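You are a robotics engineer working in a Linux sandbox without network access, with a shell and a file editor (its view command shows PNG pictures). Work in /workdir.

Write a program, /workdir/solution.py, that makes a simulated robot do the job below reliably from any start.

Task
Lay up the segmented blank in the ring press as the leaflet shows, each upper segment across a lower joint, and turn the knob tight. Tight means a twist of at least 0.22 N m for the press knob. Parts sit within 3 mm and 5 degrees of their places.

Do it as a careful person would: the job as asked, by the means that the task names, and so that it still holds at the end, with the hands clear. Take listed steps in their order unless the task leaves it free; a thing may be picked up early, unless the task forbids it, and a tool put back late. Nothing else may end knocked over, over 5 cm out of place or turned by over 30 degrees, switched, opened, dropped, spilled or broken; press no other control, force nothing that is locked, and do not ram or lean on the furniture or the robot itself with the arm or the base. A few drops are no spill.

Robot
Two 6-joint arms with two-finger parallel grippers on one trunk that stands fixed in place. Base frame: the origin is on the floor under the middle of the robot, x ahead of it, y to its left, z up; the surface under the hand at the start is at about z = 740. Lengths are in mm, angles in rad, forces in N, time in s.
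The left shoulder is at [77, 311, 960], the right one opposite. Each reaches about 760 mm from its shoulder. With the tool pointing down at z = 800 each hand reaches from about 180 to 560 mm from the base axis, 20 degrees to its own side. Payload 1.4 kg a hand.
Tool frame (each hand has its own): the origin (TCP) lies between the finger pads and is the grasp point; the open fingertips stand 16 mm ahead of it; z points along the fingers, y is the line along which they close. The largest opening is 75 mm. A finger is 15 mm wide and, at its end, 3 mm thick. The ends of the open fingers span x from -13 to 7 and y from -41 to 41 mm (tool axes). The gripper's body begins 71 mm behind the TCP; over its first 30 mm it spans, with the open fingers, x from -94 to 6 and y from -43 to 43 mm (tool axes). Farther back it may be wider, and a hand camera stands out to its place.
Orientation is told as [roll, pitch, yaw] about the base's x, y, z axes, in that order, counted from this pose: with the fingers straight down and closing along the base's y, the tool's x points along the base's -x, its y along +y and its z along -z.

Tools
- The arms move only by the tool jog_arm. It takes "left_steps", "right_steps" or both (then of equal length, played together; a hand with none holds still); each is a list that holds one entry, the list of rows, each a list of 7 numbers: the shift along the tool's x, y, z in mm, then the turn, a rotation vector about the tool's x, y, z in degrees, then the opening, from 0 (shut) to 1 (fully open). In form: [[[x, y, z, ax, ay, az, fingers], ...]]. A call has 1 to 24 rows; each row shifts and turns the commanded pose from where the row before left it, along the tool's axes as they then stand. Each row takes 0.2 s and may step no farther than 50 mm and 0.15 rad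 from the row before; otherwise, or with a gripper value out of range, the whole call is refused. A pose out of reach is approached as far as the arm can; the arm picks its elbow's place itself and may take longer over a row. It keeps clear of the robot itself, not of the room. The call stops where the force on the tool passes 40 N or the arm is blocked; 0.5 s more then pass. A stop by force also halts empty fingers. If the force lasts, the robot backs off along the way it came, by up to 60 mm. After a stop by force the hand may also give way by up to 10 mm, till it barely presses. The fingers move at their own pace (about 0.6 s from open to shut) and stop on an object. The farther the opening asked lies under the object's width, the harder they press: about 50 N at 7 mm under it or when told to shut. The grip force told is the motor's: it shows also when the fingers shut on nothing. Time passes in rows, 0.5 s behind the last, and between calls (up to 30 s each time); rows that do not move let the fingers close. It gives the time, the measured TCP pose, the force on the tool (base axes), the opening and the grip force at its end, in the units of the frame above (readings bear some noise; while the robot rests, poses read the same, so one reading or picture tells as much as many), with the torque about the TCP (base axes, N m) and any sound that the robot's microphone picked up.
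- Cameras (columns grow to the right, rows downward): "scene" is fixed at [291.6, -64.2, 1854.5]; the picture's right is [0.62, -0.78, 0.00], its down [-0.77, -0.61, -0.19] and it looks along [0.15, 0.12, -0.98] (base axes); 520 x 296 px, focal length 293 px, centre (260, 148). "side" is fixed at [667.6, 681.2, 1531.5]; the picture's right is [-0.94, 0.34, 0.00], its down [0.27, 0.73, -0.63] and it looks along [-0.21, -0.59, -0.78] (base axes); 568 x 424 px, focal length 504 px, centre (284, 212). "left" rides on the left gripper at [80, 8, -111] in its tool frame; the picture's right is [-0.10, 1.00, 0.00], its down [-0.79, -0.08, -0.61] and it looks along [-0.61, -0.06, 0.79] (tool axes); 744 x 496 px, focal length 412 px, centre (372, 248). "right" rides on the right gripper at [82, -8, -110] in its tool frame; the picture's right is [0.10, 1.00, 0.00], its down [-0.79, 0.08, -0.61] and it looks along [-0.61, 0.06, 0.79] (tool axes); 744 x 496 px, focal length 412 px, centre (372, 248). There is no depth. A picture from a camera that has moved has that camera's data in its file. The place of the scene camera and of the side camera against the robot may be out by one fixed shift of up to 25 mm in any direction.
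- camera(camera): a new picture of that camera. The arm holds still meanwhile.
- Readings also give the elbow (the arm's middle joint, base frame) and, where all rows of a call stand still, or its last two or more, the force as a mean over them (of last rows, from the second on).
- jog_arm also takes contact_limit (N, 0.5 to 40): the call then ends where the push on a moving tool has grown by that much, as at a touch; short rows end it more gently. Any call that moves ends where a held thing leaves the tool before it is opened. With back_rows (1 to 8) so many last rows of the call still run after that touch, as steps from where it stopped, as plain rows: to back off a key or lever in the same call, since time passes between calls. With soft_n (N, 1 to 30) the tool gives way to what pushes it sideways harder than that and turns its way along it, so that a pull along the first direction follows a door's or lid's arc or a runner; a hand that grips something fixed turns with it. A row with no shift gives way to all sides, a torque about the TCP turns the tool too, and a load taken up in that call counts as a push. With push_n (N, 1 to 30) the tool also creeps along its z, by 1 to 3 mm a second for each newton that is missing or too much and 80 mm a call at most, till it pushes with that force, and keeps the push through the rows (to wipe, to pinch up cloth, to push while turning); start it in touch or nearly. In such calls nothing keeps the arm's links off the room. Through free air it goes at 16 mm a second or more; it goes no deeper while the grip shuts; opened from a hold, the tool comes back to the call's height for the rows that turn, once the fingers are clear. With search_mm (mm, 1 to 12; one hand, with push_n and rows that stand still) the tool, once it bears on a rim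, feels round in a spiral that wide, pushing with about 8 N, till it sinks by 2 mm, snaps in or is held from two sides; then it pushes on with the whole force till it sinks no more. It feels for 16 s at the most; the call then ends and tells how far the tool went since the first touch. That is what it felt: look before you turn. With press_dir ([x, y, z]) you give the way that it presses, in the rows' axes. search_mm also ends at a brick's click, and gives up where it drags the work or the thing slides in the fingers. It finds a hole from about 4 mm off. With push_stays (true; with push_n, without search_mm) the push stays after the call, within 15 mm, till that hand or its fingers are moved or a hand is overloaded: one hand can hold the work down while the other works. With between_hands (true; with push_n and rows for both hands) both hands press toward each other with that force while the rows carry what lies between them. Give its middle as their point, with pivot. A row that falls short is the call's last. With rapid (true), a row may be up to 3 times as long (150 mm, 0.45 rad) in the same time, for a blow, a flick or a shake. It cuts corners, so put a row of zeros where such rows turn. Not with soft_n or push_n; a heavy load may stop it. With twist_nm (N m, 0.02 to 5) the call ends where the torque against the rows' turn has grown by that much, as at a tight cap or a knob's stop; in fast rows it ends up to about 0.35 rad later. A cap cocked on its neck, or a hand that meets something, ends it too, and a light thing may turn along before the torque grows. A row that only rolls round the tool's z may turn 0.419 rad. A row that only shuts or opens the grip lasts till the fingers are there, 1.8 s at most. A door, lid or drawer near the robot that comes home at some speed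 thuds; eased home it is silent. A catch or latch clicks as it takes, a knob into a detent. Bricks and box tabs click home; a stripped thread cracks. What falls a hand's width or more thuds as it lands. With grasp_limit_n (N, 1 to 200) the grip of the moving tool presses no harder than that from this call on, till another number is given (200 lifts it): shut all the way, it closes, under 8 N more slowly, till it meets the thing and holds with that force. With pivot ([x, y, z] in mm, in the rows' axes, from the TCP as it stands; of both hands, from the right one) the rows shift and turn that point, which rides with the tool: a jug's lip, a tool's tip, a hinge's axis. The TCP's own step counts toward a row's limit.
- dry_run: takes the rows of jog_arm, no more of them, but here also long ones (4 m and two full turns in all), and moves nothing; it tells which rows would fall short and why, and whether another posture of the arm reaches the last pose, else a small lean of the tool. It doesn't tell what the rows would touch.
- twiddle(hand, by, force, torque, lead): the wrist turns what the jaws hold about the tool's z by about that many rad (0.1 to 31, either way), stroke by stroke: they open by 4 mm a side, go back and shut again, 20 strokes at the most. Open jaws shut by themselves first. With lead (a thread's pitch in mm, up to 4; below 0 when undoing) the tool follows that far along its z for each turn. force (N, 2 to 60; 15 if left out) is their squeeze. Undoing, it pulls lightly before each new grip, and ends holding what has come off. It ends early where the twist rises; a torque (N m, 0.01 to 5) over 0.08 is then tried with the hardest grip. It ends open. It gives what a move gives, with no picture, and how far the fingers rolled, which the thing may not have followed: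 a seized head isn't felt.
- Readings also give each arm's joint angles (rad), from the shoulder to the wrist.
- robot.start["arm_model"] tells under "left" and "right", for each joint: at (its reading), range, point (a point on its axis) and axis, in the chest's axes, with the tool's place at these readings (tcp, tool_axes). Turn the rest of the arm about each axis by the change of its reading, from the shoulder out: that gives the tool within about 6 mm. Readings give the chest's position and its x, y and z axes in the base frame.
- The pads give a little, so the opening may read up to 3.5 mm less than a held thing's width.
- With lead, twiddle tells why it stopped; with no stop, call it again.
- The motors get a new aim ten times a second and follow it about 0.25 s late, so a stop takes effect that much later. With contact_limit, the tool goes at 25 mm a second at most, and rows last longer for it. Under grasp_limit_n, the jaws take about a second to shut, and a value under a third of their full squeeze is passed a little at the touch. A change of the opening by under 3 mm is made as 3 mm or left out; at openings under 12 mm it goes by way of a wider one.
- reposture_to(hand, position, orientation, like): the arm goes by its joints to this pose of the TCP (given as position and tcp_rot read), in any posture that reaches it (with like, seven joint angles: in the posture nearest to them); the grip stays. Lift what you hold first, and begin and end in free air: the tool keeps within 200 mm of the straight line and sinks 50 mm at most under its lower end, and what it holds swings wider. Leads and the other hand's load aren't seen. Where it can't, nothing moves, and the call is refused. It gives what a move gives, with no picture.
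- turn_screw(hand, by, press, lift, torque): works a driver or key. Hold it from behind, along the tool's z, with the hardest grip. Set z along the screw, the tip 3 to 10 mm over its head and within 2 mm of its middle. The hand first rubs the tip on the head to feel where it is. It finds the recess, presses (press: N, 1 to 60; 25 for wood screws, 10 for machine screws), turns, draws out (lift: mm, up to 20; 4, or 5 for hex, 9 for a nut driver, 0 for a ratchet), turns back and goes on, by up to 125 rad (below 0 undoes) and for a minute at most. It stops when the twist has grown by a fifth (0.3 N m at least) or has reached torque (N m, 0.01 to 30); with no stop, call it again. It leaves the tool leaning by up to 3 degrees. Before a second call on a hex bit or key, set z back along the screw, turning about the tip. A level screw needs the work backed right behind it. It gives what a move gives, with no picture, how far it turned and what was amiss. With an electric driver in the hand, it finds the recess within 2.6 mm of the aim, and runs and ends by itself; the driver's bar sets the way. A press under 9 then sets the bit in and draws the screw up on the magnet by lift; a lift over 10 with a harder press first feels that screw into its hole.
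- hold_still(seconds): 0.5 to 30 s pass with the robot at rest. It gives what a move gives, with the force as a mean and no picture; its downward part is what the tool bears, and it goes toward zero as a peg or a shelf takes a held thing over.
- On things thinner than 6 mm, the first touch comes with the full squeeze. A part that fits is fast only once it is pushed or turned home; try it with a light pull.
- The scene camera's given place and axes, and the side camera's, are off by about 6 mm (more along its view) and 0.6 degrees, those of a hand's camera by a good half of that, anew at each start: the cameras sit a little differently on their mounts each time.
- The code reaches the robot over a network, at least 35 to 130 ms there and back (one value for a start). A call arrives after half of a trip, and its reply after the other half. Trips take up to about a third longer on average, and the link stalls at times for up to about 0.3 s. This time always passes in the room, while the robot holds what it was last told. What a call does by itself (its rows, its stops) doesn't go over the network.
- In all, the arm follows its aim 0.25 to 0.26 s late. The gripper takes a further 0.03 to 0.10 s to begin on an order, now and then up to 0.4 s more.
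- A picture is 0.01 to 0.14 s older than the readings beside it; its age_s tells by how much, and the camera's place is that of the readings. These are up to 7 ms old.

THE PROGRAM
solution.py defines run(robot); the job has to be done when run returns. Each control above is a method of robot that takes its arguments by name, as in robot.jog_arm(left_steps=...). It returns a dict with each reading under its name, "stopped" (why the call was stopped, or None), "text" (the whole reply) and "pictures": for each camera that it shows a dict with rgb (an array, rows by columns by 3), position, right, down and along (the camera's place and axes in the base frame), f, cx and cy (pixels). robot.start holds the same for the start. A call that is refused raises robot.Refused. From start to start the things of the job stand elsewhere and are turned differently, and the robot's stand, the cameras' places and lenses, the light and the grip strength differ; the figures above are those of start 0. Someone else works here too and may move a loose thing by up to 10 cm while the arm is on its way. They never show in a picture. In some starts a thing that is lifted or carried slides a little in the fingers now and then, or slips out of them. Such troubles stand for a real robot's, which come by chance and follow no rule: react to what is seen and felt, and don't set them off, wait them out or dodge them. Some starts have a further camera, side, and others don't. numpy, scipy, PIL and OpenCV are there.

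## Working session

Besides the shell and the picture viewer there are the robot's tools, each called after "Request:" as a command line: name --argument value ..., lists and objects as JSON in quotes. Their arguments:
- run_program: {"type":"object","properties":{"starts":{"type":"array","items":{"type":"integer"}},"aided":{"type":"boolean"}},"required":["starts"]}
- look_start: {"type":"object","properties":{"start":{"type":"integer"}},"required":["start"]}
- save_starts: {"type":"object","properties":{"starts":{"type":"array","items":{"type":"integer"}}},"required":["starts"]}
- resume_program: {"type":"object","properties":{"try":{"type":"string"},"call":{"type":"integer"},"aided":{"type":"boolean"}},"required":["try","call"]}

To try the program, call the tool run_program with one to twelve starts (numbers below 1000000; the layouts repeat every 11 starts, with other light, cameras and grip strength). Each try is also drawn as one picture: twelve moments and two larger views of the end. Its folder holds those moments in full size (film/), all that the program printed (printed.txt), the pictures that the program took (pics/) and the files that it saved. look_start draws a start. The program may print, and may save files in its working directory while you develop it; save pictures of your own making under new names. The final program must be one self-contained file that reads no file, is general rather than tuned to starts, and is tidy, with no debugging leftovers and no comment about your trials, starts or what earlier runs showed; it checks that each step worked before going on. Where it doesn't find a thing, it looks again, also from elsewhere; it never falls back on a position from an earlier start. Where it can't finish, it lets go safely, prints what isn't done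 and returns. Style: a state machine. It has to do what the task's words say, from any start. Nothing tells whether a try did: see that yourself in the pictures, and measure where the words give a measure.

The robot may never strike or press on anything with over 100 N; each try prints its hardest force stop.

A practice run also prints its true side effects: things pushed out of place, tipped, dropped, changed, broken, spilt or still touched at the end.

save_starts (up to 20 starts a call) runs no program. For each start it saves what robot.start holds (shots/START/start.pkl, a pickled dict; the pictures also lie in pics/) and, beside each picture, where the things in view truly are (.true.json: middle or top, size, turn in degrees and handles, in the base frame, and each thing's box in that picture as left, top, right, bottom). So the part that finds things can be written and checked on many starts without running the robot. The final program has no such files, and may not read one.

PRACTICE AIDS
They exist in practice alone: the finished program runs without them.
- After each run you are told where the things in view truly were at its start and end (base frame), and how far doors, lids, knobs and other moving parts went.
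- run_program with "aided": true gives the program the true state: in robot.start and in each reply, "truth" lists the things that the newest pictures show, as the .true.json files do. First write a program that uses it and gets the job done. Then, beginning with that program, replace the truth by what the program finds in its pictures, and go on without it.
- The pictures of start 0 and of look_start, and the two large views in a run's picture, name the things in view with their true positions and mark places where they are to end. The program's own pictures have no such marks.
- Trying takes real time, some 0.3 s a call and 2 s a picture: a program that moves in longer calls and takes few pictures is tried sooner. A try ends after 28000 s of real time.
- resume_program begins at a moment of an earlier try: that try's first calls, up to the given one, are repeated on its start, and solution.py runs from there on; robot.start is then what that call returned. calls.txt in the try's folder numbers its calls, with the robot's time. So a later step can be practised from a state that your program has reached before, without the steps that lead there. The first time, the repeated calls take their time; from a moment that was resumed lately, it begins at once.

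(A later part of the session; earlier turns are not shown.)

```bash
cd /workdir && cat src/scene.py; sed -n 296,305p src/skills.py
```

```text
# --------------------------------------------------------------------------- what stands where

class Kind:
    """A sort of thing: shape, grasps, colour, number, the radii of its patch in a picture, and the ways it lies."""

    def __init__(self, name, shape, grasps, material, number, radii, yaws, sides=()):
        self.name, self.shape, self.grasps = name, shape, grasps
        self.material, self.number, self.radii = material, number, radii
        self.upright = about(2, np.array(yaws) * DEG)
        self.rests = np.concatenate([self.upright] + [about(2, np.array(turns) * DEG) @ R for R, turns in sides])


SEGMENT_SIDES = [(about(0, -90 * DEG), range(0, 180, 15)), (about(0, 90 * DEG), range(0, 180, 15)),
                 (about(1, 90 * DEG) @ about(2, MITRE), range(0, 360, 20))]
SEGMENT_ASKEW = np.concatenate([about(2, np.arange(0, 360, 20) * DEG) @ about(1, math.acos(1 - k / 50)) @ about(2, 2.4 * k)
                                for k in range(51)])
WALNUT = Kind("walnut segment", SEGMENT, SEGMENT_GRASPS, "walnut", 8, (7.5, 30), range(0, 360, 15), SEGMENT_SIDES)
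MAPLE = Kind("maple segment", SEGMENT, SEGMENT_GRASPS, "pale", 4, (6.5, 26), range(0, 360, 15), SEGMENT_SIDES)
PADAUK = Kind("padauk segment", SEGMENT, SEGMENT_GRASPS, "padauk", 4, (6.5, 30), range(0, 360, 15), SEGMENT_SIDES)
TOP_PLATE = Kind("plate", PLATE, PLATE_GRASPS, "pale", 1, (18, 75), [0])
STAR_KNOB = Kind("knob", KNOB, KNOB_GRASPS, "black", 1, (7, 26), range(0, 60, 15),
                 [(about(0, 27 * DEG), range(0, 360, 30))])
RING_PRESS = Kind("press", PRESS, ROD_GRASPS, "pale", 1, (24, 100), (0, 22))
PARTS = [TOP_PLATE, PADAUK, WALNUT, MAPLE, STAR_KNOB]


class Seat:
    """The place of a part in the press's frame, and how far it is under the rod's end; layers count from the trough up."""

    def __init__(self, kind, layer, degrees=0.0):
        self.kind, self.layer = kind, layer
        if kind.shape is SEGMENT:
            self.T = pose(about(2, degrees * DEG)) @ pose(about(2, -90 * DEG), (RING_RADIUS, 0, BED + THICK * (layer + 0.5)))
        else:
            self.T = shift((BED + 2 * THICK + PLATE_TOP * (layer - 2)) * UP)
        self.travel = ROD_TOP - self.T[2, 3]

    def near(self, along=0.0, out=0.0, up=0.0, tip=0.0, end=0.0):
        """A pose beside the seat, with the outer edge raised by tip and the right end lowered by end (degrees)."""
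        return self.T @ pose(about(0, tip * DEG) @ about(1, end * DEG), (along, out, up))

    def adjoins(self, other):
        return other is not self and other.layer == self.layer and norm(other.T[:3, 3] - self.T[:3, 3]) < 45


# The leaflet's steps; angles count anticlockwise from the side of the press that is farthest from the robot.
LEAFLET = [[Seat(WALNUT, 0, 0)], [Seat(WALNUT, 0, a) for a in (45, 90, 135)],
           [Seat(WALNUT, 0, a) for a in (180, 225, 270, 315)],
           [Seat(MAPLE, 1, 22.5 + a) for a in (0, 90, 180, 270)],
           [Seat(PADAUK, 1, 67.5 + a) for a in (0, 90, 180, 270)],
           [Seat(TOP_PLATE, 2)], [Seat(STAR_KNOB, 3)]]


class Thing:
    """A thing with its pose, the trust in that pose, and its seat in the press once it is laid."""

    def __init__(self, kind, T, trust=0.0):
        self.kind, self.shape, self.T, self.trust = kind, kind.shape, T, trust
        self.seat = None
        self.failures = 0

    @property
    def p(self):
        return self.T[:3, 3]

    @property
    def body(self):
        return self.shape.solids, self.T, 0.5

    @property
    def upright(self):
        return self.T[2, 2] > 0.8

    @property
    def grasps(self):
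        return EDGEWISE_GRASPS if self.shape is SEGMENT and not self.upright else self.kind.grasps

    @property
    def stance(self):
        """The frame of its grasps: a segment is taken by its faces if it lies on edge, and level if it leans in the press."""
        if self.grasps is EDGEWISE_GRASPS:
            across = self.T[:3, 2]
            along = unit(np.cross(across, UP))
            return pose(np.c_[along, across, np.cross(along, across)], self.p)
        if self.shape is SEGMENT and self.p[2] > MAT_Z + 18 and self.T[2, 2] > 0.93:
            return pose(about(2, yaw_of(self.T)), self.p)
        return self.T

    @property
    def in_stance(self):
        """Its pose in that frame once the fingers have squared it up."""
        return inv(self.stance) @ self.T if self.grasps is EDGEWISE_GRASPS else np.eye(4)


class Scene:
    """The arms, the press with what is laid in it, the loose parts and the furniture around them."""

    def __init__(self, robot):
        self.arms = [Arm(robot, "left"), Arm(robot, "right")]
        self.press, self.things, self.first_sighting = None, [], None
        self.home = pose(WORLD, (570, 0, MAT_Z))
        self.given = self.home
        self.grid = np.mgrid[250:751:25, -550:551:25, 0:1].reshape(3, -1).T.astype(float)
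        self.unseen = np.ones(len(self.grid))

    @property
    def spots(self):
        """Points all over the part of the table where things may lie."""
        return self.grid + (0, self.home[1, 3], MAT_Z + 10)

    @property
    def loose(self):
        held = [arm.held for arm in self.arms]
        return [t for t in self.things if t.seat is None and t not in held]

    @property
    def laid(self):
        return [t for t in self.things if t.seat is not None]

    @property
    def strays(self):
        """The things that lie on the press, but not in a seat."""
        return [t for t in self.loose if norm((t.p - self.press.p)[:2]) < 92]

    def open_seats(self, seats):
        taken = [t.seat for t in self.things]
        return [seat for seat in seats if seat not in taken]

    def next_seats(self):
        """The seats that may be filled now; the lower ring grows from its ends, so that only its last gap is tight."""
        seats = next(filter(None, map(self.open_seats, LEAFLET)), [])
        return [s for s in seats if s.layer == 0 and any(s.adjoins(t.seat) for t in self.laid)] or seats

    def seats_for(self, stray, seats):
        """Of the seats, the one that is nearest to the stray, unless another stray is in its way."""
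        places = np.array([apply(self.press.T, seat.T[:3, 3]) for seat in seats])
        nearest = norm(places - stray.p).argmin()
        return [] if any(norm(t.p - places[nearest]) < 34 for t in self.strays if t is not stray) else [seats[nearest]]

    def forget(self, things):
        self.things = [t for t in self.things if t not in things]

    def the(self, kind):
        return next(t for t in self.things if t.kind is kind)

    def other(self, arm):
        return self.arms[arm is self.arms[0]]

    def on_mat(self, pts, margin=0.0):
        return (np.abs(pts[..., :2] - self.home[:2, 3]) < MAT_HALF - margin).all(-1)

    def ground(self, pts):
        return np.where(self.on_mat(pts), MAT_Z, TABLE_Z)

    def bodies(self, *left_out):
        return [t.body for t in [self.press] + self.things if t is not None and t not in left_out]

    def view(self, arm, picture):
        other = self.other(arm)
        return View(picture, arm.T @ arm.mount, hand_bodies(arm.T, arm.width) + whole_hand(other.side, other.T, other.width))

    def look(self, arm):
        return self.view(arm, arm.picture())

    def move_press(self, T):
        for thing in self.laid:
            thing.T = rigid(T @ inv(self.press.T) @ thing.T)
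        self.press.T = rigid(T)

    def sight_press(self, view):
        """The best fit of the press, sought where it was and at the broad pale patches of the view."""
        others, best = self.bodies(self.press), Fit(self.home)
        for start in self.press_guesses(view):
            middle = start[:3, 3]
            ray, reach = unit(middle - view.eye), int(32 * view.scale_at(middle))
            turns = [rot(ray * roll * DEG) @ about(2, yaw * DEG) for roll in (0, -4, 4) for yaw in (0, -7, 7)]
            guesses = [pose(R @ start[:3, :3], middle + ray * depth) for R in turns for depth in (0, -14, 14)]
            fit = search(view, PRESS, guesses, reach, (30, 30, 20, 4, 4, 8), others, keep=5)
            for _ in range(2):
                if 0.3 < fit.quality < 0.76:
                    guesses = [shift(ray * depth) @ fit.T for depth in (0, -4, 4, -9, 9)]
                    fit = search(view, PRESS, guesses, reach // 3, (30, 30, 20, 4, 4, 8), others, keep=5)
            best = max(best, fit, key=lambda fit: fit.quality)
            if best.quality > 0.7:
                break
        return best

    def press_guesses(self, view):
        if self.press is not None:
            yield from self.press.T @ pose(RING_PRESS.rests)
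        colours = self.colours(view)
        for spot in colours.patches(RING_PRESS.material, colours.free, RING_PRESS.radii)[:3]:
            yield from pose(RING_PRESS.rests, (*spot[:2], MAT_Z))

    def colours(self, view):
        return Colours(view, self.on_mat, self.on_table)

    def on_table(self, pts):
        x, y = pts[..., 0] - self.home[0, 3], np.abs(pts[..., 1] - self.home[1, 3])
        return (x > -380) & (x < 192) & (y < 600)

    def may_lie(self, pts):
        """Whether the points are on the table and off the boards at its sides."""
        boards = (pts[..., 0] > self.home[0, 3] - 75) & (np.abs(pts[..., 1] - self.home[1, 3]) > 452)
        return self.on_table(pts) & ~boards

    def in_sight(self, view, thing):
        """The share of a thing that the view should show."""
        return view.sees(apply(thing.T, thing.shape.corners), self.bodies(thing)).mean()

    def hover(self, shape, T):
        """How far above the mat or the table a shape is."""
        pts = apply(T, shape.dots)
        return (pts[..., 2] - self.ground(pts)).min(-1)

    def lying(self, kind, spot):
        """The poses in which the kind may lie at the spot, leaning ones too at the mat's edge."""
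        turns, beyond = [kind.rests], np.abs(spot[:2] - self.home[:2, 3]) - MAT_HALF
        if abs(beyond.max()) < kind.shape.radius:
            outward = WORLD[beyond.argmax()] * np.sign(spot - self.home[:3, 3])
            turns += [rot(np.cross(UP, outward) * lean * DEG) @ kind.upright for lean in (12, 23)]
        T = pose(np.concatenate(turns), spot)
        return shift(-self.hover(kind.shape, T)[:, None] * UP) @ T

    def identify(self, colours, open_pixels, kind, spot, others):
        """The best fit of the kind to the patch of colour at the spot."""
        view, shape, best = colours.view, kind.shape, Fit(None)
        for T in colours.matches(kind.material, open_pixels, shape, self.lying(kind, spot))[:8]:
            ray = T[:3, 3] - view.eye
            T = shift(-ray / ray[2] * self.hover(shape, T)) @ T
            fit = refine(view, shape, T, (9, 9, 1.2, 3, 3, 15), others, reaches=(9, 7, 5, 4, 3, 2.2, 1.6, 1.6))
            fit.quality *= min(1.0, fit.seen / 0.65) / (1 + (self.hover(shape, fit.T) / 12) ** 2)
            if fit.quality > best.quality:
                inside, around = colours.shares(kind.material, open_pixels, (shape.solids, fit.T, 0))
                fit.quality *= min(1.0, inside / 0.55) * min(1.0, 1.3 - around)
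                best = max(best, fit, key=lambda fit: fit.quality)
        return best

    def detect_seated(self, colours):
        """The segments that lie in or near the seats that are next to be filled."""
        view, fixed, found = colours.view, self.bodies(*self.strays), []
        open_pixels = colours.free & ~view.mask([t.body for t in self.laid if t.seat.layer], 2)
        for seat in next(filter(None, map(self.open_seats, LEAFLET[:5])), []):
            guesses = [self.press.T @ turned(seat.near(up=up), turn) for up in (0, 4) for turn in (0, -10, 10)]
            if colours.shares(seat.kind.material, open_pixels, (SEGMENT.solids, guesses[0], 0))[0] > 0.5:
                fit = search(view, SEGMENT, guesses, int(8 * view.scale_at(self.press.p)), (6, 6, 3, 8, 8, 10), fixed)
                if fit.quality * min(1.0, fit.seen / 0.55) > 0.55:
                    found.append(Thing(seat.kind, fit.T, fit.quality))
        return found

    def detect(self, colours):
        """The loose things that a view shows."""
        view, found = colours.view, self.detect_seated(colours)
        fixed = self.bodies(*self.loose)
        for kind in PARTS:
            bodies = fixed + [thing.body for thing in found]
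            open_pixels = colours.free & ~view.mask(bodies, 4)
            for spot in colours.patches(kind.material, open_pixels, kind.radii)[:12]:
                if open_pixels[tuple(np.round(view.project(spot)).astype(int)[::-1])]:
                    fit = self.identify(colours, open_pixels, kind, spot, bodies)
                    if fit.quality > 0.48 and self.may_lie(fit.T[:3, 3]) and self.gap(kind.shape, fit.T, fixed) > -7:
                        found.append(Thing(kind, fit.T, fit.quality - norm(spot - view.eye) / 2500))
                        bodies = bodies + [found[-1].body]
                        open_pixels = open_pixels & ~view.mask(bodies[-1:], 4)
        return found

    def detect_askew(self, colours, kind):
        """A segment of the kind that lies anyhow, on the press or against other things; or None."""
        view, known = colours.view, self.bodies()
        alike = view.mask([t.body for t in self.things if t.kind.material == kind.material], 3)
        coloured = colours.masks[kind.material] & ~alike
        if kind.material == RING_PRESS.material:
            coloured &= ~colours.plain(view.mask([self.press.body], 3) & ~view.mask(self.bodies(self.press)))
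            open_pixels = colours.free & (coloured | ~view.mask(known, 3))
        else:
            open_pixels = colours.free & (coloured | ~view.mask(self.bodies(self.press), 3))
        best = Fit(None)
        for spot in colours.patches(kind.material, open_pixels, (4.5, 30))[:3]:
            ray = (spot - view.eye) / (spot - view.eye)[2]
            poses = colours.matches(kind.material, open_pixels, SEGMENT, pose(SEGMENT_ASKEW, spot + 14 * ray))[:70]
            guesses = [shift(rise * (T[:3, 3] - view.eye) / (T[2, 3] - view.eye[2])) @ T for T in poses for rise in (-12, 0, 14, 30)]
            guesses = [T for T in guesses if -7 < self.gap(SEGMENT, T, known) < 9]
            if guesses:
                fit = search(view, SEGMENT, guesses, 7, (10, 10, 10, 12, 12, 12), known, keep=14)
                fit = max(fit, refine(view, SEGMENT, fit.T, (10, 10, 10, 12, 12, 12), known), key=lambda fit: fit.quality)
                inside = colours.shares(kind.material, open_pixels, (SEGMENT.solids, fit.T, 0))[0]
                fit.quality *= min(1.0, fit.seen / 0.55) * min(1.0, inside / 0.6)
                fit.quality /= 1 + (self.gap(SEGMENT, fit.T, known) / 14) ** 2
                best = max(best, fit, key=lambda fit: fit.quality)
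        if best.quality < 0.5 or not self.may_lie(best.T[:3, 3]):
            return None
        return Thing(kind, best.T if best.T[2, 2] > 0 else best.T @ pose(about(1, math.pi)), best.quality - 0.15)

    def gap(self, shape, T, bodies):
        """How far a shape is from the ground or the nearest of the bodies; below zero if it reaches into one."""
        pts = apply(T, shape.dots)
        near = [(s, inv(B)) for solids, B, _ in bodies if norm(B[:3, 3] - T[:3, 3]) < 150 for s in solids]
        return min([self.hover(shape, T)] + [s.distance(apply(back, pts)).min() for s, back in near])

    def take_stock(self, view, thorough=False):
        """Brings the loose things up to date with a view: better poses, new things and things that are gone."""
        colours = self.colours(view)
        around = self.spots[:, None] + circle(28, 4, 0)
        shown = view.sees(around.reshape(-1, 3), [self.press.body]).reshape(-1, 4).all(1)
        self.unseen *= np.where(shown, np.clip((norm(self.spots - view.eye) - 330) / 300, 0.1, 1.0), 1.0)
        for thing in self.loose:
            if norm(thing.p - view.eye) < 500 and self.in_sight(view, thing) > 0.7:
                if colours.shares(thing.kind.material, colours.free, thing.body)[0] < 0.25:
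                    self.things.remove(thing)
        for new in self.detect(colours):
            old = [t for t in self.loose if norm(t.p - new.p) < (25 if t.kind is new.kind else 15)]
            if all(t.trust < new.trust for t in old):
                new.failures = max([t.failures for t in old], default=0)
                self.things = [t for t in self.things if t not in old] + [new]
        for kind in PARTS:
            while sum(t.kind is kind for t in self.things) > kind.number:
                self.things.remove(min((t for t in self.loose if t.kind is kind), key=lambda t: t.trust))
        for kind in self.missing():
            if thorough and kind.shape is SEGMENT:
                self.things += filter(None, [self.detect_askew(colours, kind)])

    def least_seen(self, near):
        """The spot around which the most table has not been seen well, spots near the given one coming first."""
        spots = self.spots
        wanted = self.unseen * (norm(spots - self.press.p) > 90) * self.may_lie(spots)
        close = norm(spots[:, None] - spots) < 90
        best = (close @ wanted / (250 + norm(spots - near))).argmax()
        self.unseen[close[best]] *= 0.5
        return spots[best]

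    def missing(self):
        return [kind for kind in PARTS if sum(t.kind is kind for t in self.things) < kind.number]


def find_mount(arm, picture):
    """The true place of the hand's camera, from the outline of the open fingers."""
    view = View(picture, arm.nominal_mount)
    guesses = [shift(arm.nominal_mount[:3, 2] * depth) for depth in (-8, -4, 0, 4, 8)]
    fit = search(view, finger_outline(arm.width), guesses, 24, (4, 4, 4, 0.3, 0.3, 0.3))
    return Fit(inv(fit.T) @ arm.nominal_mount, fit.quality)


def squared_up(T, yaw=0.0):
    """Of the eight poses in which the press looks the same, the one that is turned most nearly by the yaw."""
    return T @ pose(about(2, wrap(yaw_of(T) - yaw, 2 * MITRE) + yaw - yaw_of(T)))


def calibrate(arms, sightings):
    """Sets the arms' errors so that all sightings (arm, joints, press in the camera's frame) agree.

    Returns the pose of the press and how far (mm) each sighting still is from it.
    """
    def press_at(x):
        return pose(about(2, x[22] * DEG), (x[20], x[21], MAT_Z))

    def residuals(x):
        for arm, scores in zip(arms, x[:20].reshape(2, 10)):
            arm.set_errors(arm.USUAL_ERRORS + scores * arm.ERROR_SPREAD)
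        misses = [difference(press_at(x), arm.kin.forward(joints + arm.bend(joints)) @ arm.mount @ seen)
                  for arm, joints, seen in sightings]
        return np.r_[(np.array(misses) / [1.0, 1.0, 0.7, 0.22 * DEG, 0.22 * DEG, 0.35 * DEG]).ravel(), x[:20]]

    arm, joints, seen = sightings[0]
    first = arm.kin.forward(joints) @ arm.mount @ seen
    best = least_squares(residuals, np.r_[np.zeros(20), first[:2, 3], yaw_of(first) / DEG], loss="soft_l1", f_scale=2.0)
    return press_at(best.x), norm(residuals(best.x)[:-20].reshape(-1, 6)[:, :3])
            sight(arm)
            goal, weights = arm.above(self.tool_for(arm, T), height), arm.weights((scene.press.T @ T)[:3, :3], slack, height > 0)
            misses = weights @ arm.twist(arm.T, goal)
            LOG("hold", difference(scene.press.T @ T, arm.held.T), misses.round(1).tolist())
            if np.abs(misses).max() < 1.15 or not left:
                return
            if (goal - arm.T)[2, 3] > 1.4 * slack[2]:
                arm.line(lifted(goal, 2), 7)
            arm.settle(goal, weights)
```

```bash
cd /workdir && cat src/vis.py; cat tmp/harness.py tmp/e13.py
```

```text
# --------------------------------------------------------------------------- bodies

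class Solid:
    """A convex body: the points p with normals @ p <= limits."""

    def __init__(self, corners):
        self.corners = np.asarray(corners, float)
        planes = np.unique(np.round(ConvexHull(self.corners).equations, 5), axis=0)
        self.normals, self.limits = planes[:, :3], -planes[:, 3]

    def hides(self, eye, pts, grow):
        room = self.limits + grow - self.normals @ eye
        rate = (pts - eye) @ self.normals.T
        t = room / np.where(np.abs(rate) < 1e-9, 1e-9, rate)
        enter = np.where(rate < 0, t, 0.0).max(1)
        leave = np.where(rate < 0, 1.0, t).min(1)
        return enter < np.minimum(leave, 1.0)

    def distance(self, pts):
        """At most the true distance; below zero inside."""
        return (pts @ self.normals.T - self.limits).max(-1)

    def surface(self, spacing):
        """The corners and points all over the faces."""
        pts = [self.corners]
        for a, b, c in self.corners[ConvexHull(self.corners).simplices]:
            n = int(2 * norm(np.array([b - a, c - b, a - c])).max() / spacing) + 1
            i, j = np.triu_indices(n + 1)
            pts.append(a + (np.outer(i, b - c) + np.outer(j, c - a)) / n)
        pts = np.concatenate(pts)
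        return pts[np.unique(np.round(pts / spacing), axis=0, return_index=True)[1]]


def circle(radius, n, z, turn=0.0):
    a = turn + 2 * math.pi * np.arange(n) / n
    return np.c_[radius * np.cos(a), radius * np.sin(a), np.full(n, float(z))]


def at_height(pts, z):
    return np.c_[pts[:, :2], np.full(len(pts), float(z))]


def loop(pts):
    return np.stack([pts, np.roll(pts, -1, 0)], 1)


def prism(outline, z0, z1):
    return Solid(np.r_[at_height(outline, z0), at_height(outline, z1)])


def box(x, y, z):
    return Solid(list(itertools.product(x, y, z)))


class Shape:
    """Solids, sharp edges, and upright cylinders (x, y, radius, z0, z1) whose outline depends on the view."""

    def __init__(self, solids, edges, cylinders=()):
        self.solids, self.edges, self.cylinders = solids, np.concatenate(edges), cylinders
        rims = [circle(r, 8, z) + [x, y, 0] for x, y, r, z0, z1 in cylinders for z in np.arange(z1, z0, -6.0)]
        lines = [np.linspace(a, b, int(norm(b - a) / 7) + 2) for a, b in self.edges]
        dots = np.concatenate([s.corners for s in solids] + rims + lines)
        self.dots = dots[np.unique(np.round(dots / 4.0), axis=0, return_index=True)[1]]
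        self.corners = np.concatenate([s.corners for s in solids]) if solids else self.dots
        self.middle = (self.corners.min(0) + self.corners.max(0)) / 2
        self.radius = norm(self.corners - self.middle).max()

    def outline(self, eye):
        edges = [self.edges]
        for x, y, radius, z0, z1 in self.cylinders:
            spread = math.acos(min(1.0, radius / max(math.hypot(eye[0] - x, eye[1] - y), 1e-6)))
            for a in math.atan2(eye[1] - y, eye[0] - x) + np.array([-spread, spread]):
                edges.append([[(x + radius * math.cos(a), y + radius * math.sin(a), z) for z in (z0, z1)]])
        return np.concatenate(edges)


def hidden(eye, pts, bodies):
    """Which points lie behind any of the bodies, given as (solids, pose, growth)."""
    out = np.zeros(len(pts), bool)
    for solids, T, grow in bodies:
        Ti = inv(T)
        e, p = apply(Ti, eye), apply(Ti, pts)
        for s in solids:
            out |= s.hides(e, p, grow)
    return out


# --------------------------------------------------------------------------- poses from picture edges

class View:
    """A picture with its camera's pose T (x right, y down, z along)."""
    BINS = 8

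    def __init__(self, picture, T, blockers=()):
        self.T, self.blockers = T, list(blockers)
        self.f = picture["f"]
        self.centre = np.array([picture["cx"], picture["cy"]]) - 0.5
        self.smooth = cv2.GaussianBlur(np.asarray(picture["rgb"], np.float32), (0, 0), 0.7)
        self.size = np.array(self.smooth.shape[1::-1])
        self.maps = None

    @property
    def eye(self):
        return self.T[:3, 3]

    def pixels(self, cam_pts):
        return cam_pts[..., :2] / np.maximum(cam_pts[..., 2:], 1e-3) * self.f + self.centre

    def project(self, pts):
        return self.pixels(apply(inv(self.T), pts))

    def rays(self, uv):
        d = (np.asarray(uv, float) - self.centre) / self.f
        return np.concatenate([d, np.ones(d.shape[:-1] + (1,))], -1) @ self.T[:3, :3].T

    def on_plane(self, uv, z):
        d = self.rays(uv)
        return self.eye + d * ((z - self.eye[2]) / np.minimum(d[..., 2:], -1e-3))

    def sees(self, pts, others=()):
        uv = self.project(pts)
        seen = ((uv > 3) & (uv < self.size - 4)).all(-1)
        seen[seen] = ~hidden(self.eye, pts[seen], list(others) + self.blockers)
        return seen

    def silhouette(self, solids, T, size, origin=0.0, scale=1.0):
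        """The pixels that the solids cover, in a window of the picture."""
        out = np.zeros(size[::-1], np.uint8)
        for s in solids:
            p = apply(inv(self.T) @ T, s.corners)
            if p[:, 2].min() > 10:
                uv = (self.pixels(p) - origin) * scale
                cv2.fillConvexPoly(out, cv2.convexHull(np.round(uv).astype(np.int32)), 1)
        return out

    def mask(self, bodies, grow=0):
        """The pixels that the bodies cover, and those within grow of them."""
        out = np.zeros(self.size[::-1], np.uint8)
        for solids, T, _ in bodies:
            out |= self.silhouette(solids, T, self.size)
        return cv2.dilate(out, np.ones((2 * grow + 1,) * 2, np.uint8)) > 0

    def slid(self, shape, T, offset):
        """The pose moved across the picture by an offset in pixels."""
        middle = apply(T, shape.middle)
        ray = unit(self.rays(self.project(middle) + offset))
        return shift(self.eye + ray * norm(middle - self.eye) - middle) @ T

    def scale_at(self, spot):
        """Pixels to the millimetre."""
        return self.f / max((spot - self.eye) @ self.T[:3, 2], 20.0)

    @staticmethod
    def sample(image, uv):
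        flat = np.asarray(uv, np.float32).reshape(len(uv), -1, 2)
        got = cv2.remap(image, flat[..., 0], flat[..., 1], cv2.INTER_LINEAR, borderMode=cv2.BORDER_REPLICATE)
        return got.reshape(np.shape(uv)[:-1] + image.shape[2:])

    def edge_maps(self):
        """For each direction, how much of an edge there is across it near each pixel (0 to 1)."""
        if self.maps is None:
            shades = np.sqrt(self.smooth + 8.0) * 22.0
            gx = cv2.Sobel(shades, cv2.CV_32F, 1, 0, scale=0.125)
            gy = cv2.Sobel(shades, cv2.CV_32F, 0, 1, scale=0.125)
            mean = np.full((1, 3), 1 / 3, np.float32)
            xx, xy, yy = (cv2.transform(m, mean) for m in (gx * gx, gx * gy, gy * gy))
            self.maps = []
            for k in range(self.BINS):
                c, s = math.cos(k * math.pi / self.BINS), math.sin(k * math.pi / self.BINS)
                across = c * c * xx + 2 * c * s * xy + s * s * yy
                g = np.sqrt(np.maximum(across - 3.0 * (xx + yy - across), 0))
                self.maps.append(cv2.dilate(g / (g + 4.0), np.ones((3, 3), np.uint8)))
        return self.maps


class Outline:
    """Points along those edges of a shape that a view can see."""

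    def __init__(self, view, shape, T, others=(), step=4.0):
        C = inv(view.T) @ T
        eye = inv(C)[:3, 3]
        edges = shape.outline(eye)
        ends = apply(C, edges)
        uv = view.pixels(ends)
        length = np.where(ends[:, :, 2].min(1) > 15, np.minimum(norm(uv[:, 1] - uv[:, 0]) / step, 150), 0)
        marks = np.r_[0, np.cumsum(length)]
        at = np.arange(0.5, marks[-1])
        line = np.searchsorted(marks, at) - 1
        along = edges[line, 1] - edges[line, 0]
        pts = edges[line, 0] + along * ((at - marks[line]) / length[line])[:, None]
        keep = ~hidden(eye, pts, [(shape.solids, np.eye(4), -0.12)])
        self.possible = max(int(keep.sum()), 1)
        keep[keep] = view.sees(apply(T, pts[keep]), others)
        self.view, self.pts, self.line, self.along = view, pts[keep], line[keep], unit(along[keep])

    def __len__(self):
        return len(self.pts)

    def seen_at(self, T):
        """Pixels, edge normals in the picture, and camera-frame points."""
        C = inv(self.view.T) @ T
        p = apply(C, self.pts)
        uv = self.view.pixels(p)
        d = unit(self.view.pixels(p + 0.1 * self.along @ C[:3, :3].T) - uv)
        return uv, np.c_[-d[:, 1], d[:, 0]], p

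    def match(self, T, reach):
        """For each point the offset (px) of the likeliest picture edge within reach, and its strength (0 to 1)."""
        uv, normal, _ = self.seen_at(T)
        steps = np.arange(-math.ceil(reach) - 1.0, math.ceil(reach) + 1.25, 0.5)
        side = np.c_[normal[:, 1], -normal[:, 0]]
        spots = uv[:, None, None] + normal[:, None, None] * steps[None, :, None, None]
        spots = spots + side[:, None, None] * np.array([-1.5, 0.0, 1.5])[None, None, :, None]
        profile = self.view.sample(self.view.smooth, spots).mean(2) + 8.0
        level = profile.mean(1, keepdims=True)
        profile = 5.2 * np.sqrt(level) * (profile / level) ** 2.1  # The lens blurs light, not its code values.
        g = np.sqrt(((profile[:, 2:] - profile[:, :-2]) ** 2).mean(2))
        a, b, c = g[:, :-2], g[:, 1:-1], g[:, 2:]
        offset = steps[2:-2] + 0.25 * np.clip((a - c) / np.minimum(a - 2 * b + c, -1e-6), -1, 1)
        strength = np.where((b >= a) & (b > c), b * b / (b * b + 10.0), 0.0)
        best = (strength * np.sqrt(b) * np.exp(-1.5 * (offset / reach) ** 2)).argmax(1)
        rows = np.arange(len(uv))
        return offset[rows, best], strength[rows, best]

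    def slopes(self, T):
        """How the points move along their normals with a shift and a turn of the shape (its own axes)."""
        uv, normal, p = self.seen_at(T)
        v = self.view
        g = np.c_[normal * v.f, -((uv - v.centre) * normal).sum(1)] / p[:, 2:]
        g = g @ (v.T[:3, :3].T @ T[:3, :3])
        return np.c_[g, np.cross(self.pts, g)]

    def best_shift(self, T, reach):
        """The shift of the outline by up to reach pixels that meets the most edges, and their mean strength."""
        uv, normal, _ = self.seen_at(T)
        maps, (w, h) = self.view.edge_maps(), self.view.size
        bins = np.round(np.arctan2(normal[:, 1], normal[:, 0]) / math.pi * View.BINS).astype(int) % View.BINS
        total = np.zeros((2 * reach + 1, 2 * reach + 1), np.float32)
        for (u, v), k in zip(np.round(uv).astype(int).tolist(), bins.tolist()):
            u0, u1, v0, v1 = max(u - reach, 0), min(u + reach + 1, w), max(v - reach, 0), min(v + reach + 1, h)
            total[v0 - v + reach:v1 - v + reach, u0 - u + reach:u1 - u + reach] += maps[k][v0:v1, u0:u1]
        v, u = np.unravel_index(total.argmax(), total.shape)
        return np.array([u - reach, v - reach]), total[v, u] / (len(uv) + 4)


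class Fit:
    """A pose found from edges: quality is the share of the seen outline that lies on picture edges."""

    def __init__(self, T, quality=0.0, seen=0.0):
        self.T, self.quality, self.seen = T, quality, seen


def belief(T, spread, axes):
    """Information matrix, in the axes of T, of six standard deviations (mm, degrees) in the given axes."""
    A = np.kron(np.eye(2), axes.T @ T[:3, :3]) / (np.array(spread) * np.repeat([1.0, DEG], 3))[:, None]
    return A.T @ A


def refine(view, shape, T, spread, others=(), axes=WORLD, expected=None, reaches=(6, 4.5, 3, 2.2, 1.6, 1.6)):
    """Fits the pose T of a shape to the picture; spread tells how far from the expected pose it may lie."""
    expected = T if expected is None else expected
    prior = belief(expected, spread, axes)
    for i, reach in enumerate(reaches):
        if i % 2 == 0:
            outline = Outline(view, shape, T, others)
        if len(outline) < 10:
            return Fit(expected)
        offset, strength = outline.match(T, reach)
        J = outline.slopes(T)
        pull, move = difference(T, expected), np.zeros(6)
        for scale in (0.8 * reach, 0.5 * reach, 0.35 * reach):
            w = strength / (1 + ((offset - J @ move) / scale) ** 2) ** 2
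            move = np.linalg.solve(J.T @ (J * w[:, None]) + prior, J.T @ (w * offset) + prior @ pull)
        T = nudged(T, move)
    quality = (strength * np.exp(-0.5 * ((offset - J @ move) / 0.7) ** 2)).sum() / (len(outline) + 3)
    return Fit(rigid(T), float(quality), len(outline) / outline.possible)


def search(view, shape, guesses, reach, spread, others=(), axes=WORLD, keep=3):
    """The best fit, starting from each guess shifted across the picture by up to reach pixels."""
    ranked = []
    for guess in guesses:
        outline = Outline(view, shape, guess, others, 7.0)
        if len(outline) >= 6:
            offset, score = outline.best_shift(guess, reach)
            ranked.append((score, view.slid(shape, guess, offset), guess))
    ranked.sort(key=lambda entry: -entry[0])
    fits = [refine(view, shape, T, spread, others, axes, guess) for _, T, guess in ranked[:keep]]
    return max(fits, key=lambda fit: fit.quality, default=Fit(guesses[0]))


# ---- dev harness
import pickle, os, time
np.set_printoptions(precision=1, suppress=True, linewidth=200)
class Rec:
    def __init__(s, robot): s.r = robot; s.start = robot.start; s.Refused = robot.Refused; s.n = 0; s.t = robot.start['time']; s.truth = None; s.reply = robot.start
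    def __getattr__(s, name):
        def call(**kw):
            s.n += 1; r = getattr(s.r, name)(**kw); s.t = r.get('time', s.t); s.truth = r.get('truth', s.truth)
            if name != 'camera': s.reply = r
            return r
        return call
SEATS = [None] + sum(LEAFLET, [])
REC = None; VERB = 1; OUT = None; NPIC = [0]
def LOG(tag, *a):
    if len(a) == 3 and isinstance(a[0], View):
        view, thing, fit = a
        if getattr(view, 'im', None) is None: view.im = np.ascontiguousarray(cv2.resize(view.smooth[:, :, ::-1].astype(np.uint8), None, fx=1.5, fy=1.5)); view.k = REC.n
        o = Outline(view, thing.shape, fit.T, [] if tag == 'held' else REC.W.scene.bodies(thing), 5.0)
        for p in (o.seen_at(fit.T)[0] if len(o) else []): cv2.circle(view.im, tuple(int(((x + .5) * 1.5 - .5) * 16) for x in p), 12, (0, 255, 0) if tag != 'press' else (255, 0, 255), -1, cv2.LINE_AA, 4)
        cv2.imwrite(f'v{view.k:04d}.jpg', view.im[::-1, ::-1])
        d = difference(thing.T, fit.T); d[3:] /= DEG
        txt = f'{tag} q{fit.quality:.2f} s{fit.seen:.2f} d{d}'
    else:
        txt = tag + ' ' + ' '.join(str(np.r_[x[:3], x[3:] / DEG]) if isinstance(x, np.ndarray) and x.shape == (6,) else '%.2f' % x if isinstance(x, float) else str(x) for x in a)
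    line = f'[{REC.n} {REC.t:.0f}s] {txt}'
    open('log.txt', 'a').write(line + '\n')
    if tag in PRINTED: print(line)
def save(W, J=None):
    S = W.scene
    arms = [{k: v for k, v in a.__dict__.items() if k not in ('robot', 'kin', 'told', 'held')} | dict(held=S.things.index(a.held) if a.held else None) for a in S.arms]
    extra = {k: v for k, v in S.__dict__.items() if isinstance(v, (np.ndarray, float, int))}
    pickle.dump(dict(arms=arms, press=S.press.T, extra=extra, things=[(t.kind.name, t.T, t.trust, SEATS.index(t.seat)) for t in S.things], job=J and dict(inspected=[k.name for k in J.inspected], searches=J.searches, spot=J.spot, pf=S.press.failures, f=[t.failures for t in S.things]), busy=[S.arms.index(a) for a in W.busy], n=REC.n, start=REC.first), open(f'state{REC.n}.pkl', 'wb'))
    LOG('saved', REC.n)
def begin(robot, resume=None):
    global REC
    REC = Rec(robot); REC.first = {k: v for k, v in robot.start.items()}
    if resume:
        D = pickle.load(open(resume, 'rb')); REC.start = REC.first = D['start']; REC.n = D['n']
    REC.W = W = Worker(REC); S = W.scene
    if resume:
        kinds = {k.name: k for k in PARTS}; S.press = Thing(RING_PRESS, D['press']); S.__dict__.update(D['extra'])
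        for k, T, trust, st in D['things']: S.things.append(Thing(kinds[k], T, trust)); S.things[-1].seat = SEATS[st]
        for a, d in zip(S.arms, D['arms']):
            a.__dict__.update(d); a.set_errors(a.errors); a.held = None if d['held'] is None else S.things[d['held']]
        W.busy = [S.arms[i] for i in D['busy']]; W.saved = D.get('job')
    return W
LIMIT = [1900, 10]
def STOP(J):
    if REC.t > LIMIT[0] or open('log.txt').read().count('TROUBLE') > LIMIT[1]: print('dev limit'); return True
    return False
PRINTED = ('TROUBLE', 'REFUSED', 'LOST')
def PROBE(*a): pass
def job_of(W):
    J = Job(W); d = getattr(W, 'saved', None)
    if d:
        J.inspected = {k for k in PARTS if k.name in d['inspected']}; J.searches = d['searches']; J.spot = d['spot']; W.scene.press.failures = d['pf']
        for t, f in zip(W.scene.things, d['f']): t.failures = f
    return J
RESUME = None
def run(robot):
    W = begin(robot, RESUME); J = job_of(W)
    if RESUME: return J.run(J.choose)
    for a in W.scene.arms: a.mount = find_mount(a, robot.start['pictures'][a.name]).T
    J.run(J.calibrate)
def PROBE(J, arm, G, start):
    if not os.getcwd().endswith(('start13', 'start21', 'start5')): return
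    W, S = J.worker, J.scene; knob = S.the(STAR_KNOB)
    def tool(turn, up=0.0): return pose(about(2, yaw_of(S.press.T) + turn * DEG), knob.p + up * UP) @ G
    for grip, bear in ((0, 0), (1, 1), (1, 14)):
        arm.line(tool(start)); offset = W.sight_knob(arm); turn = start - (start + 12 - offset[5] / DEG) % 60 + 12
        arm.line(tool(turn)); arm.settle(tool(turn), arm.weights(WORLD, (2, 2, 2.2, 4, 4, 5)), 2)
        if grip: arm.grip(0.0)
        before = arm.T; prev = arm.q; rows = []
        for a in np.arange(1.5, 25, 1.5):
            q = arm.kin.inverse(pose(about(2, -a * DEG), knob.p - bear * UP) @ shift(-knob.p) @ before)
            q1 = arm.kin.inverse(pose(about(2, -(a + 1.5) * DEG), knob.p - bear * UP) @ shift(-knob.p) @ before)
            arm.play([q + np.sign(q1 - q) * arm.LEAD])
            f = REC.reply.get(arm.name + '_wrist_force', [0, 0, 0])
            rows.append('%.1f:%d/%d' % (-arm.twist(before, arm.T)[5] / DEG, arm.moment[2] * 100, f[2]))
            if 'crack' in REC.reply['text'] or 'click' in REC.reply['text']: LOG('SOUND', a, REC.reply['text'][-150:])
        LOG('PROBE', grip, bear, offset, *rows)
        arm.grip(KNOB_OPENING)
    LOG('PROBE end', W.sight_knob(arm))
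```

```bash
cd /workdir && cp -r src src_020 && cat tmp/ed.py && cat tmp/lm.py && cat tmp/off.py | head -60
```

```text
def sub(f, a, b, n=1):
    f = '/workdir/src/' + f + '.py'
    s = open(f).read(); assert s.count(a) >= 1, (f, a[:80]); open(f, 'w').write(s.replace(a, b) if n == 0 else s.replace(a, b, n))
def between(f, a, b, new):
    """replace from the start of a up to (not including) b; b None = end of file"""
    f = '/workdir/src/' + f + '.py'
    s = open(f).read(); i = s.index(a); j = len(s) if b is None else s.index(b, i + 1); open(f, 'w').write(s[:i] + new + s[j:])
# logic mock: ideal robot, perception stubbed, offline scene
import sys;sys.path.insert(0,'/workdir/tmp')
import mock,runpy,os,pickle,time,numpy as np
def go(n,tail):
    os.makedirs(f'/tmp/mock/start{n}',exist_ok=True);os.chdir(f'/tmp/mock/start{n}');open('log.txt','w')
    g={};exec(compile(open('/workdir/solution.py').read(),'solution.py','exec'),g);m=mock.Mock(n)
    Fit=g['Fit'];g['search']=lambda v,s,gs,*a,**k:Fit(gs[0],.9,1.);g['find_mount']=lambda a,p:Fit(a.mount)
    L0=g['LOG'];g['LOG']=lambda t,*a:None if a and isinstance(a[0],g['View']) else L0(t,*a)
    g['save']=lambda *a:None;g['LIMIT'][0]=3000
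    def cal(W):
        S=W.scene;off,P=pickle.load(open(f'/workdir/tmp/off{n}.pkl','rb'));S.press=g['Thing'](g['RING_PRESS'],P);S.given=S.home=P;K={k.name:k for k in g['PARTS']}
        S.things=[g['Thing'](K[k],T,t) for k,T,t in pickle.load(open(f'/workdir/tmp/scene{n}.pkl','rb'))];return True
    g['Mover'].calibrate=cal;g['Scene'].take_stock=lambda s,v,thorough=False:None
    lo=g['Mover'].look_over
    def look_over(W,spot,forget=0,vary=0):
        lo(W,spot,0,vary)
        for t in W.scene.loose:
            if np.linalg.norm(t.p-spot)<5 and t.T[2,2]<.8: t.T=g['pose'](np.eye(3),(*t.p[:2],760))
    g['Mover'].look_over=look_over
    grip=g['Arm'].grip;want=[0]
    def gr(a,o):
        grip(a,o)
        if o==0 and want[0]: a.fake=want[0];want[0]=0
        elif o>0: a.fake=None
        if getattr(a,'fake',None): a.width=a.fake
    rd=g['Arm'].read
    def read(a,r):
        rd(a,r)
        if getattr(a,'fake',None): a.width=a.fake
    g['Arm'].grip=gr;g['Arm'].read=read
    down=g['Handler'].reach_down
    def rdn(W,arm,thing,G,opening): down(W,arm,thing,G,opening);want[0]=8 if thing is W.scene.press else opening-17
    g['Handler'].reach_down=rdn
    fl=g['Worker'].fit_laid;g['Worker'].fit_laid=lambda W,v,t:(Fit(W.scene.press.T@t.seat.T,.9,1),np.zeros(6),True)
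    tk=g['Worker'].turn_knob;cnt=[0]
    def turn(W,arm,deg,drift,step):
        cnt[0]+=1;stop=cnt[0]>19;tk(W,arm,5 if stop else deg,drift,step);want[0]=36;return stop
    g['Worker'].turn_knob=turn
    ss=g['Worker'].sight_over_plate
    def sop(W,arm,reach=6):
        v=ss(W,arm,reach)
        if arm.held is not None and cnt[0]: arm.held.T=W.scene.press.T@g['LEAFLET'][-1][0].near(up=8)
        return v
    g['Worker'].sight_over_plate=sop
    t0=time.time();g['run'](m);print('mock',n,'t %.0f calls %d pics %d cpu %.0f'%(m.t,m.calls,m.pics,time.time()-t0))
for n in sys.argv[1:]: go(int(n),None)
import sys;sys.path.insert(0,'/workdir/tmp')
from dev import *
use('kin','vis','shapes','arm','colour','grasp','scene','plan','choose','skills')
def LOG(*a): pass
def survey(n):
    f=f'/workdir/tmp/scene{n}.pkl';L=pickle.load(open(f'/workdir/runs/012_start{n}/log.pkl','rb'));off,P=pickle.load(open(f'/workdir/tmp/off{n}.pkl','rb'))
    S=Scene(Rob(start(n)));A={a.name:a for a in S.arms}
    for a,o,m in zip(S.arms,off,L['mount']): a.set_errors(o);a.mount=m
    S.press=Thing(RING_PRESS,P);S.given=P;S.home=P if n!=2 else shift((-27,14,0))@P
    if os.path.exists(f):
        K={k.name:k for k in PARTS};S.things=[Thing(K[k],T,t) for k,T,t in pickle.load(open(f,'rb'))];return S
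    for l in L['survey']:
        for a,j,w in zip(S.arms,l['joints'],l['w']): a.joints,a.width=j,w
        S.take_stock(S.view(A[l['arm']],l['pic']))
    pickle.dump([(t.kind.name,t.T,t.trust) for t in S.things],open(f,'wb'));return S
def nm(t): return '%s(%d,%d)'%(t.kind.name[:3],*t.p[:2])
```

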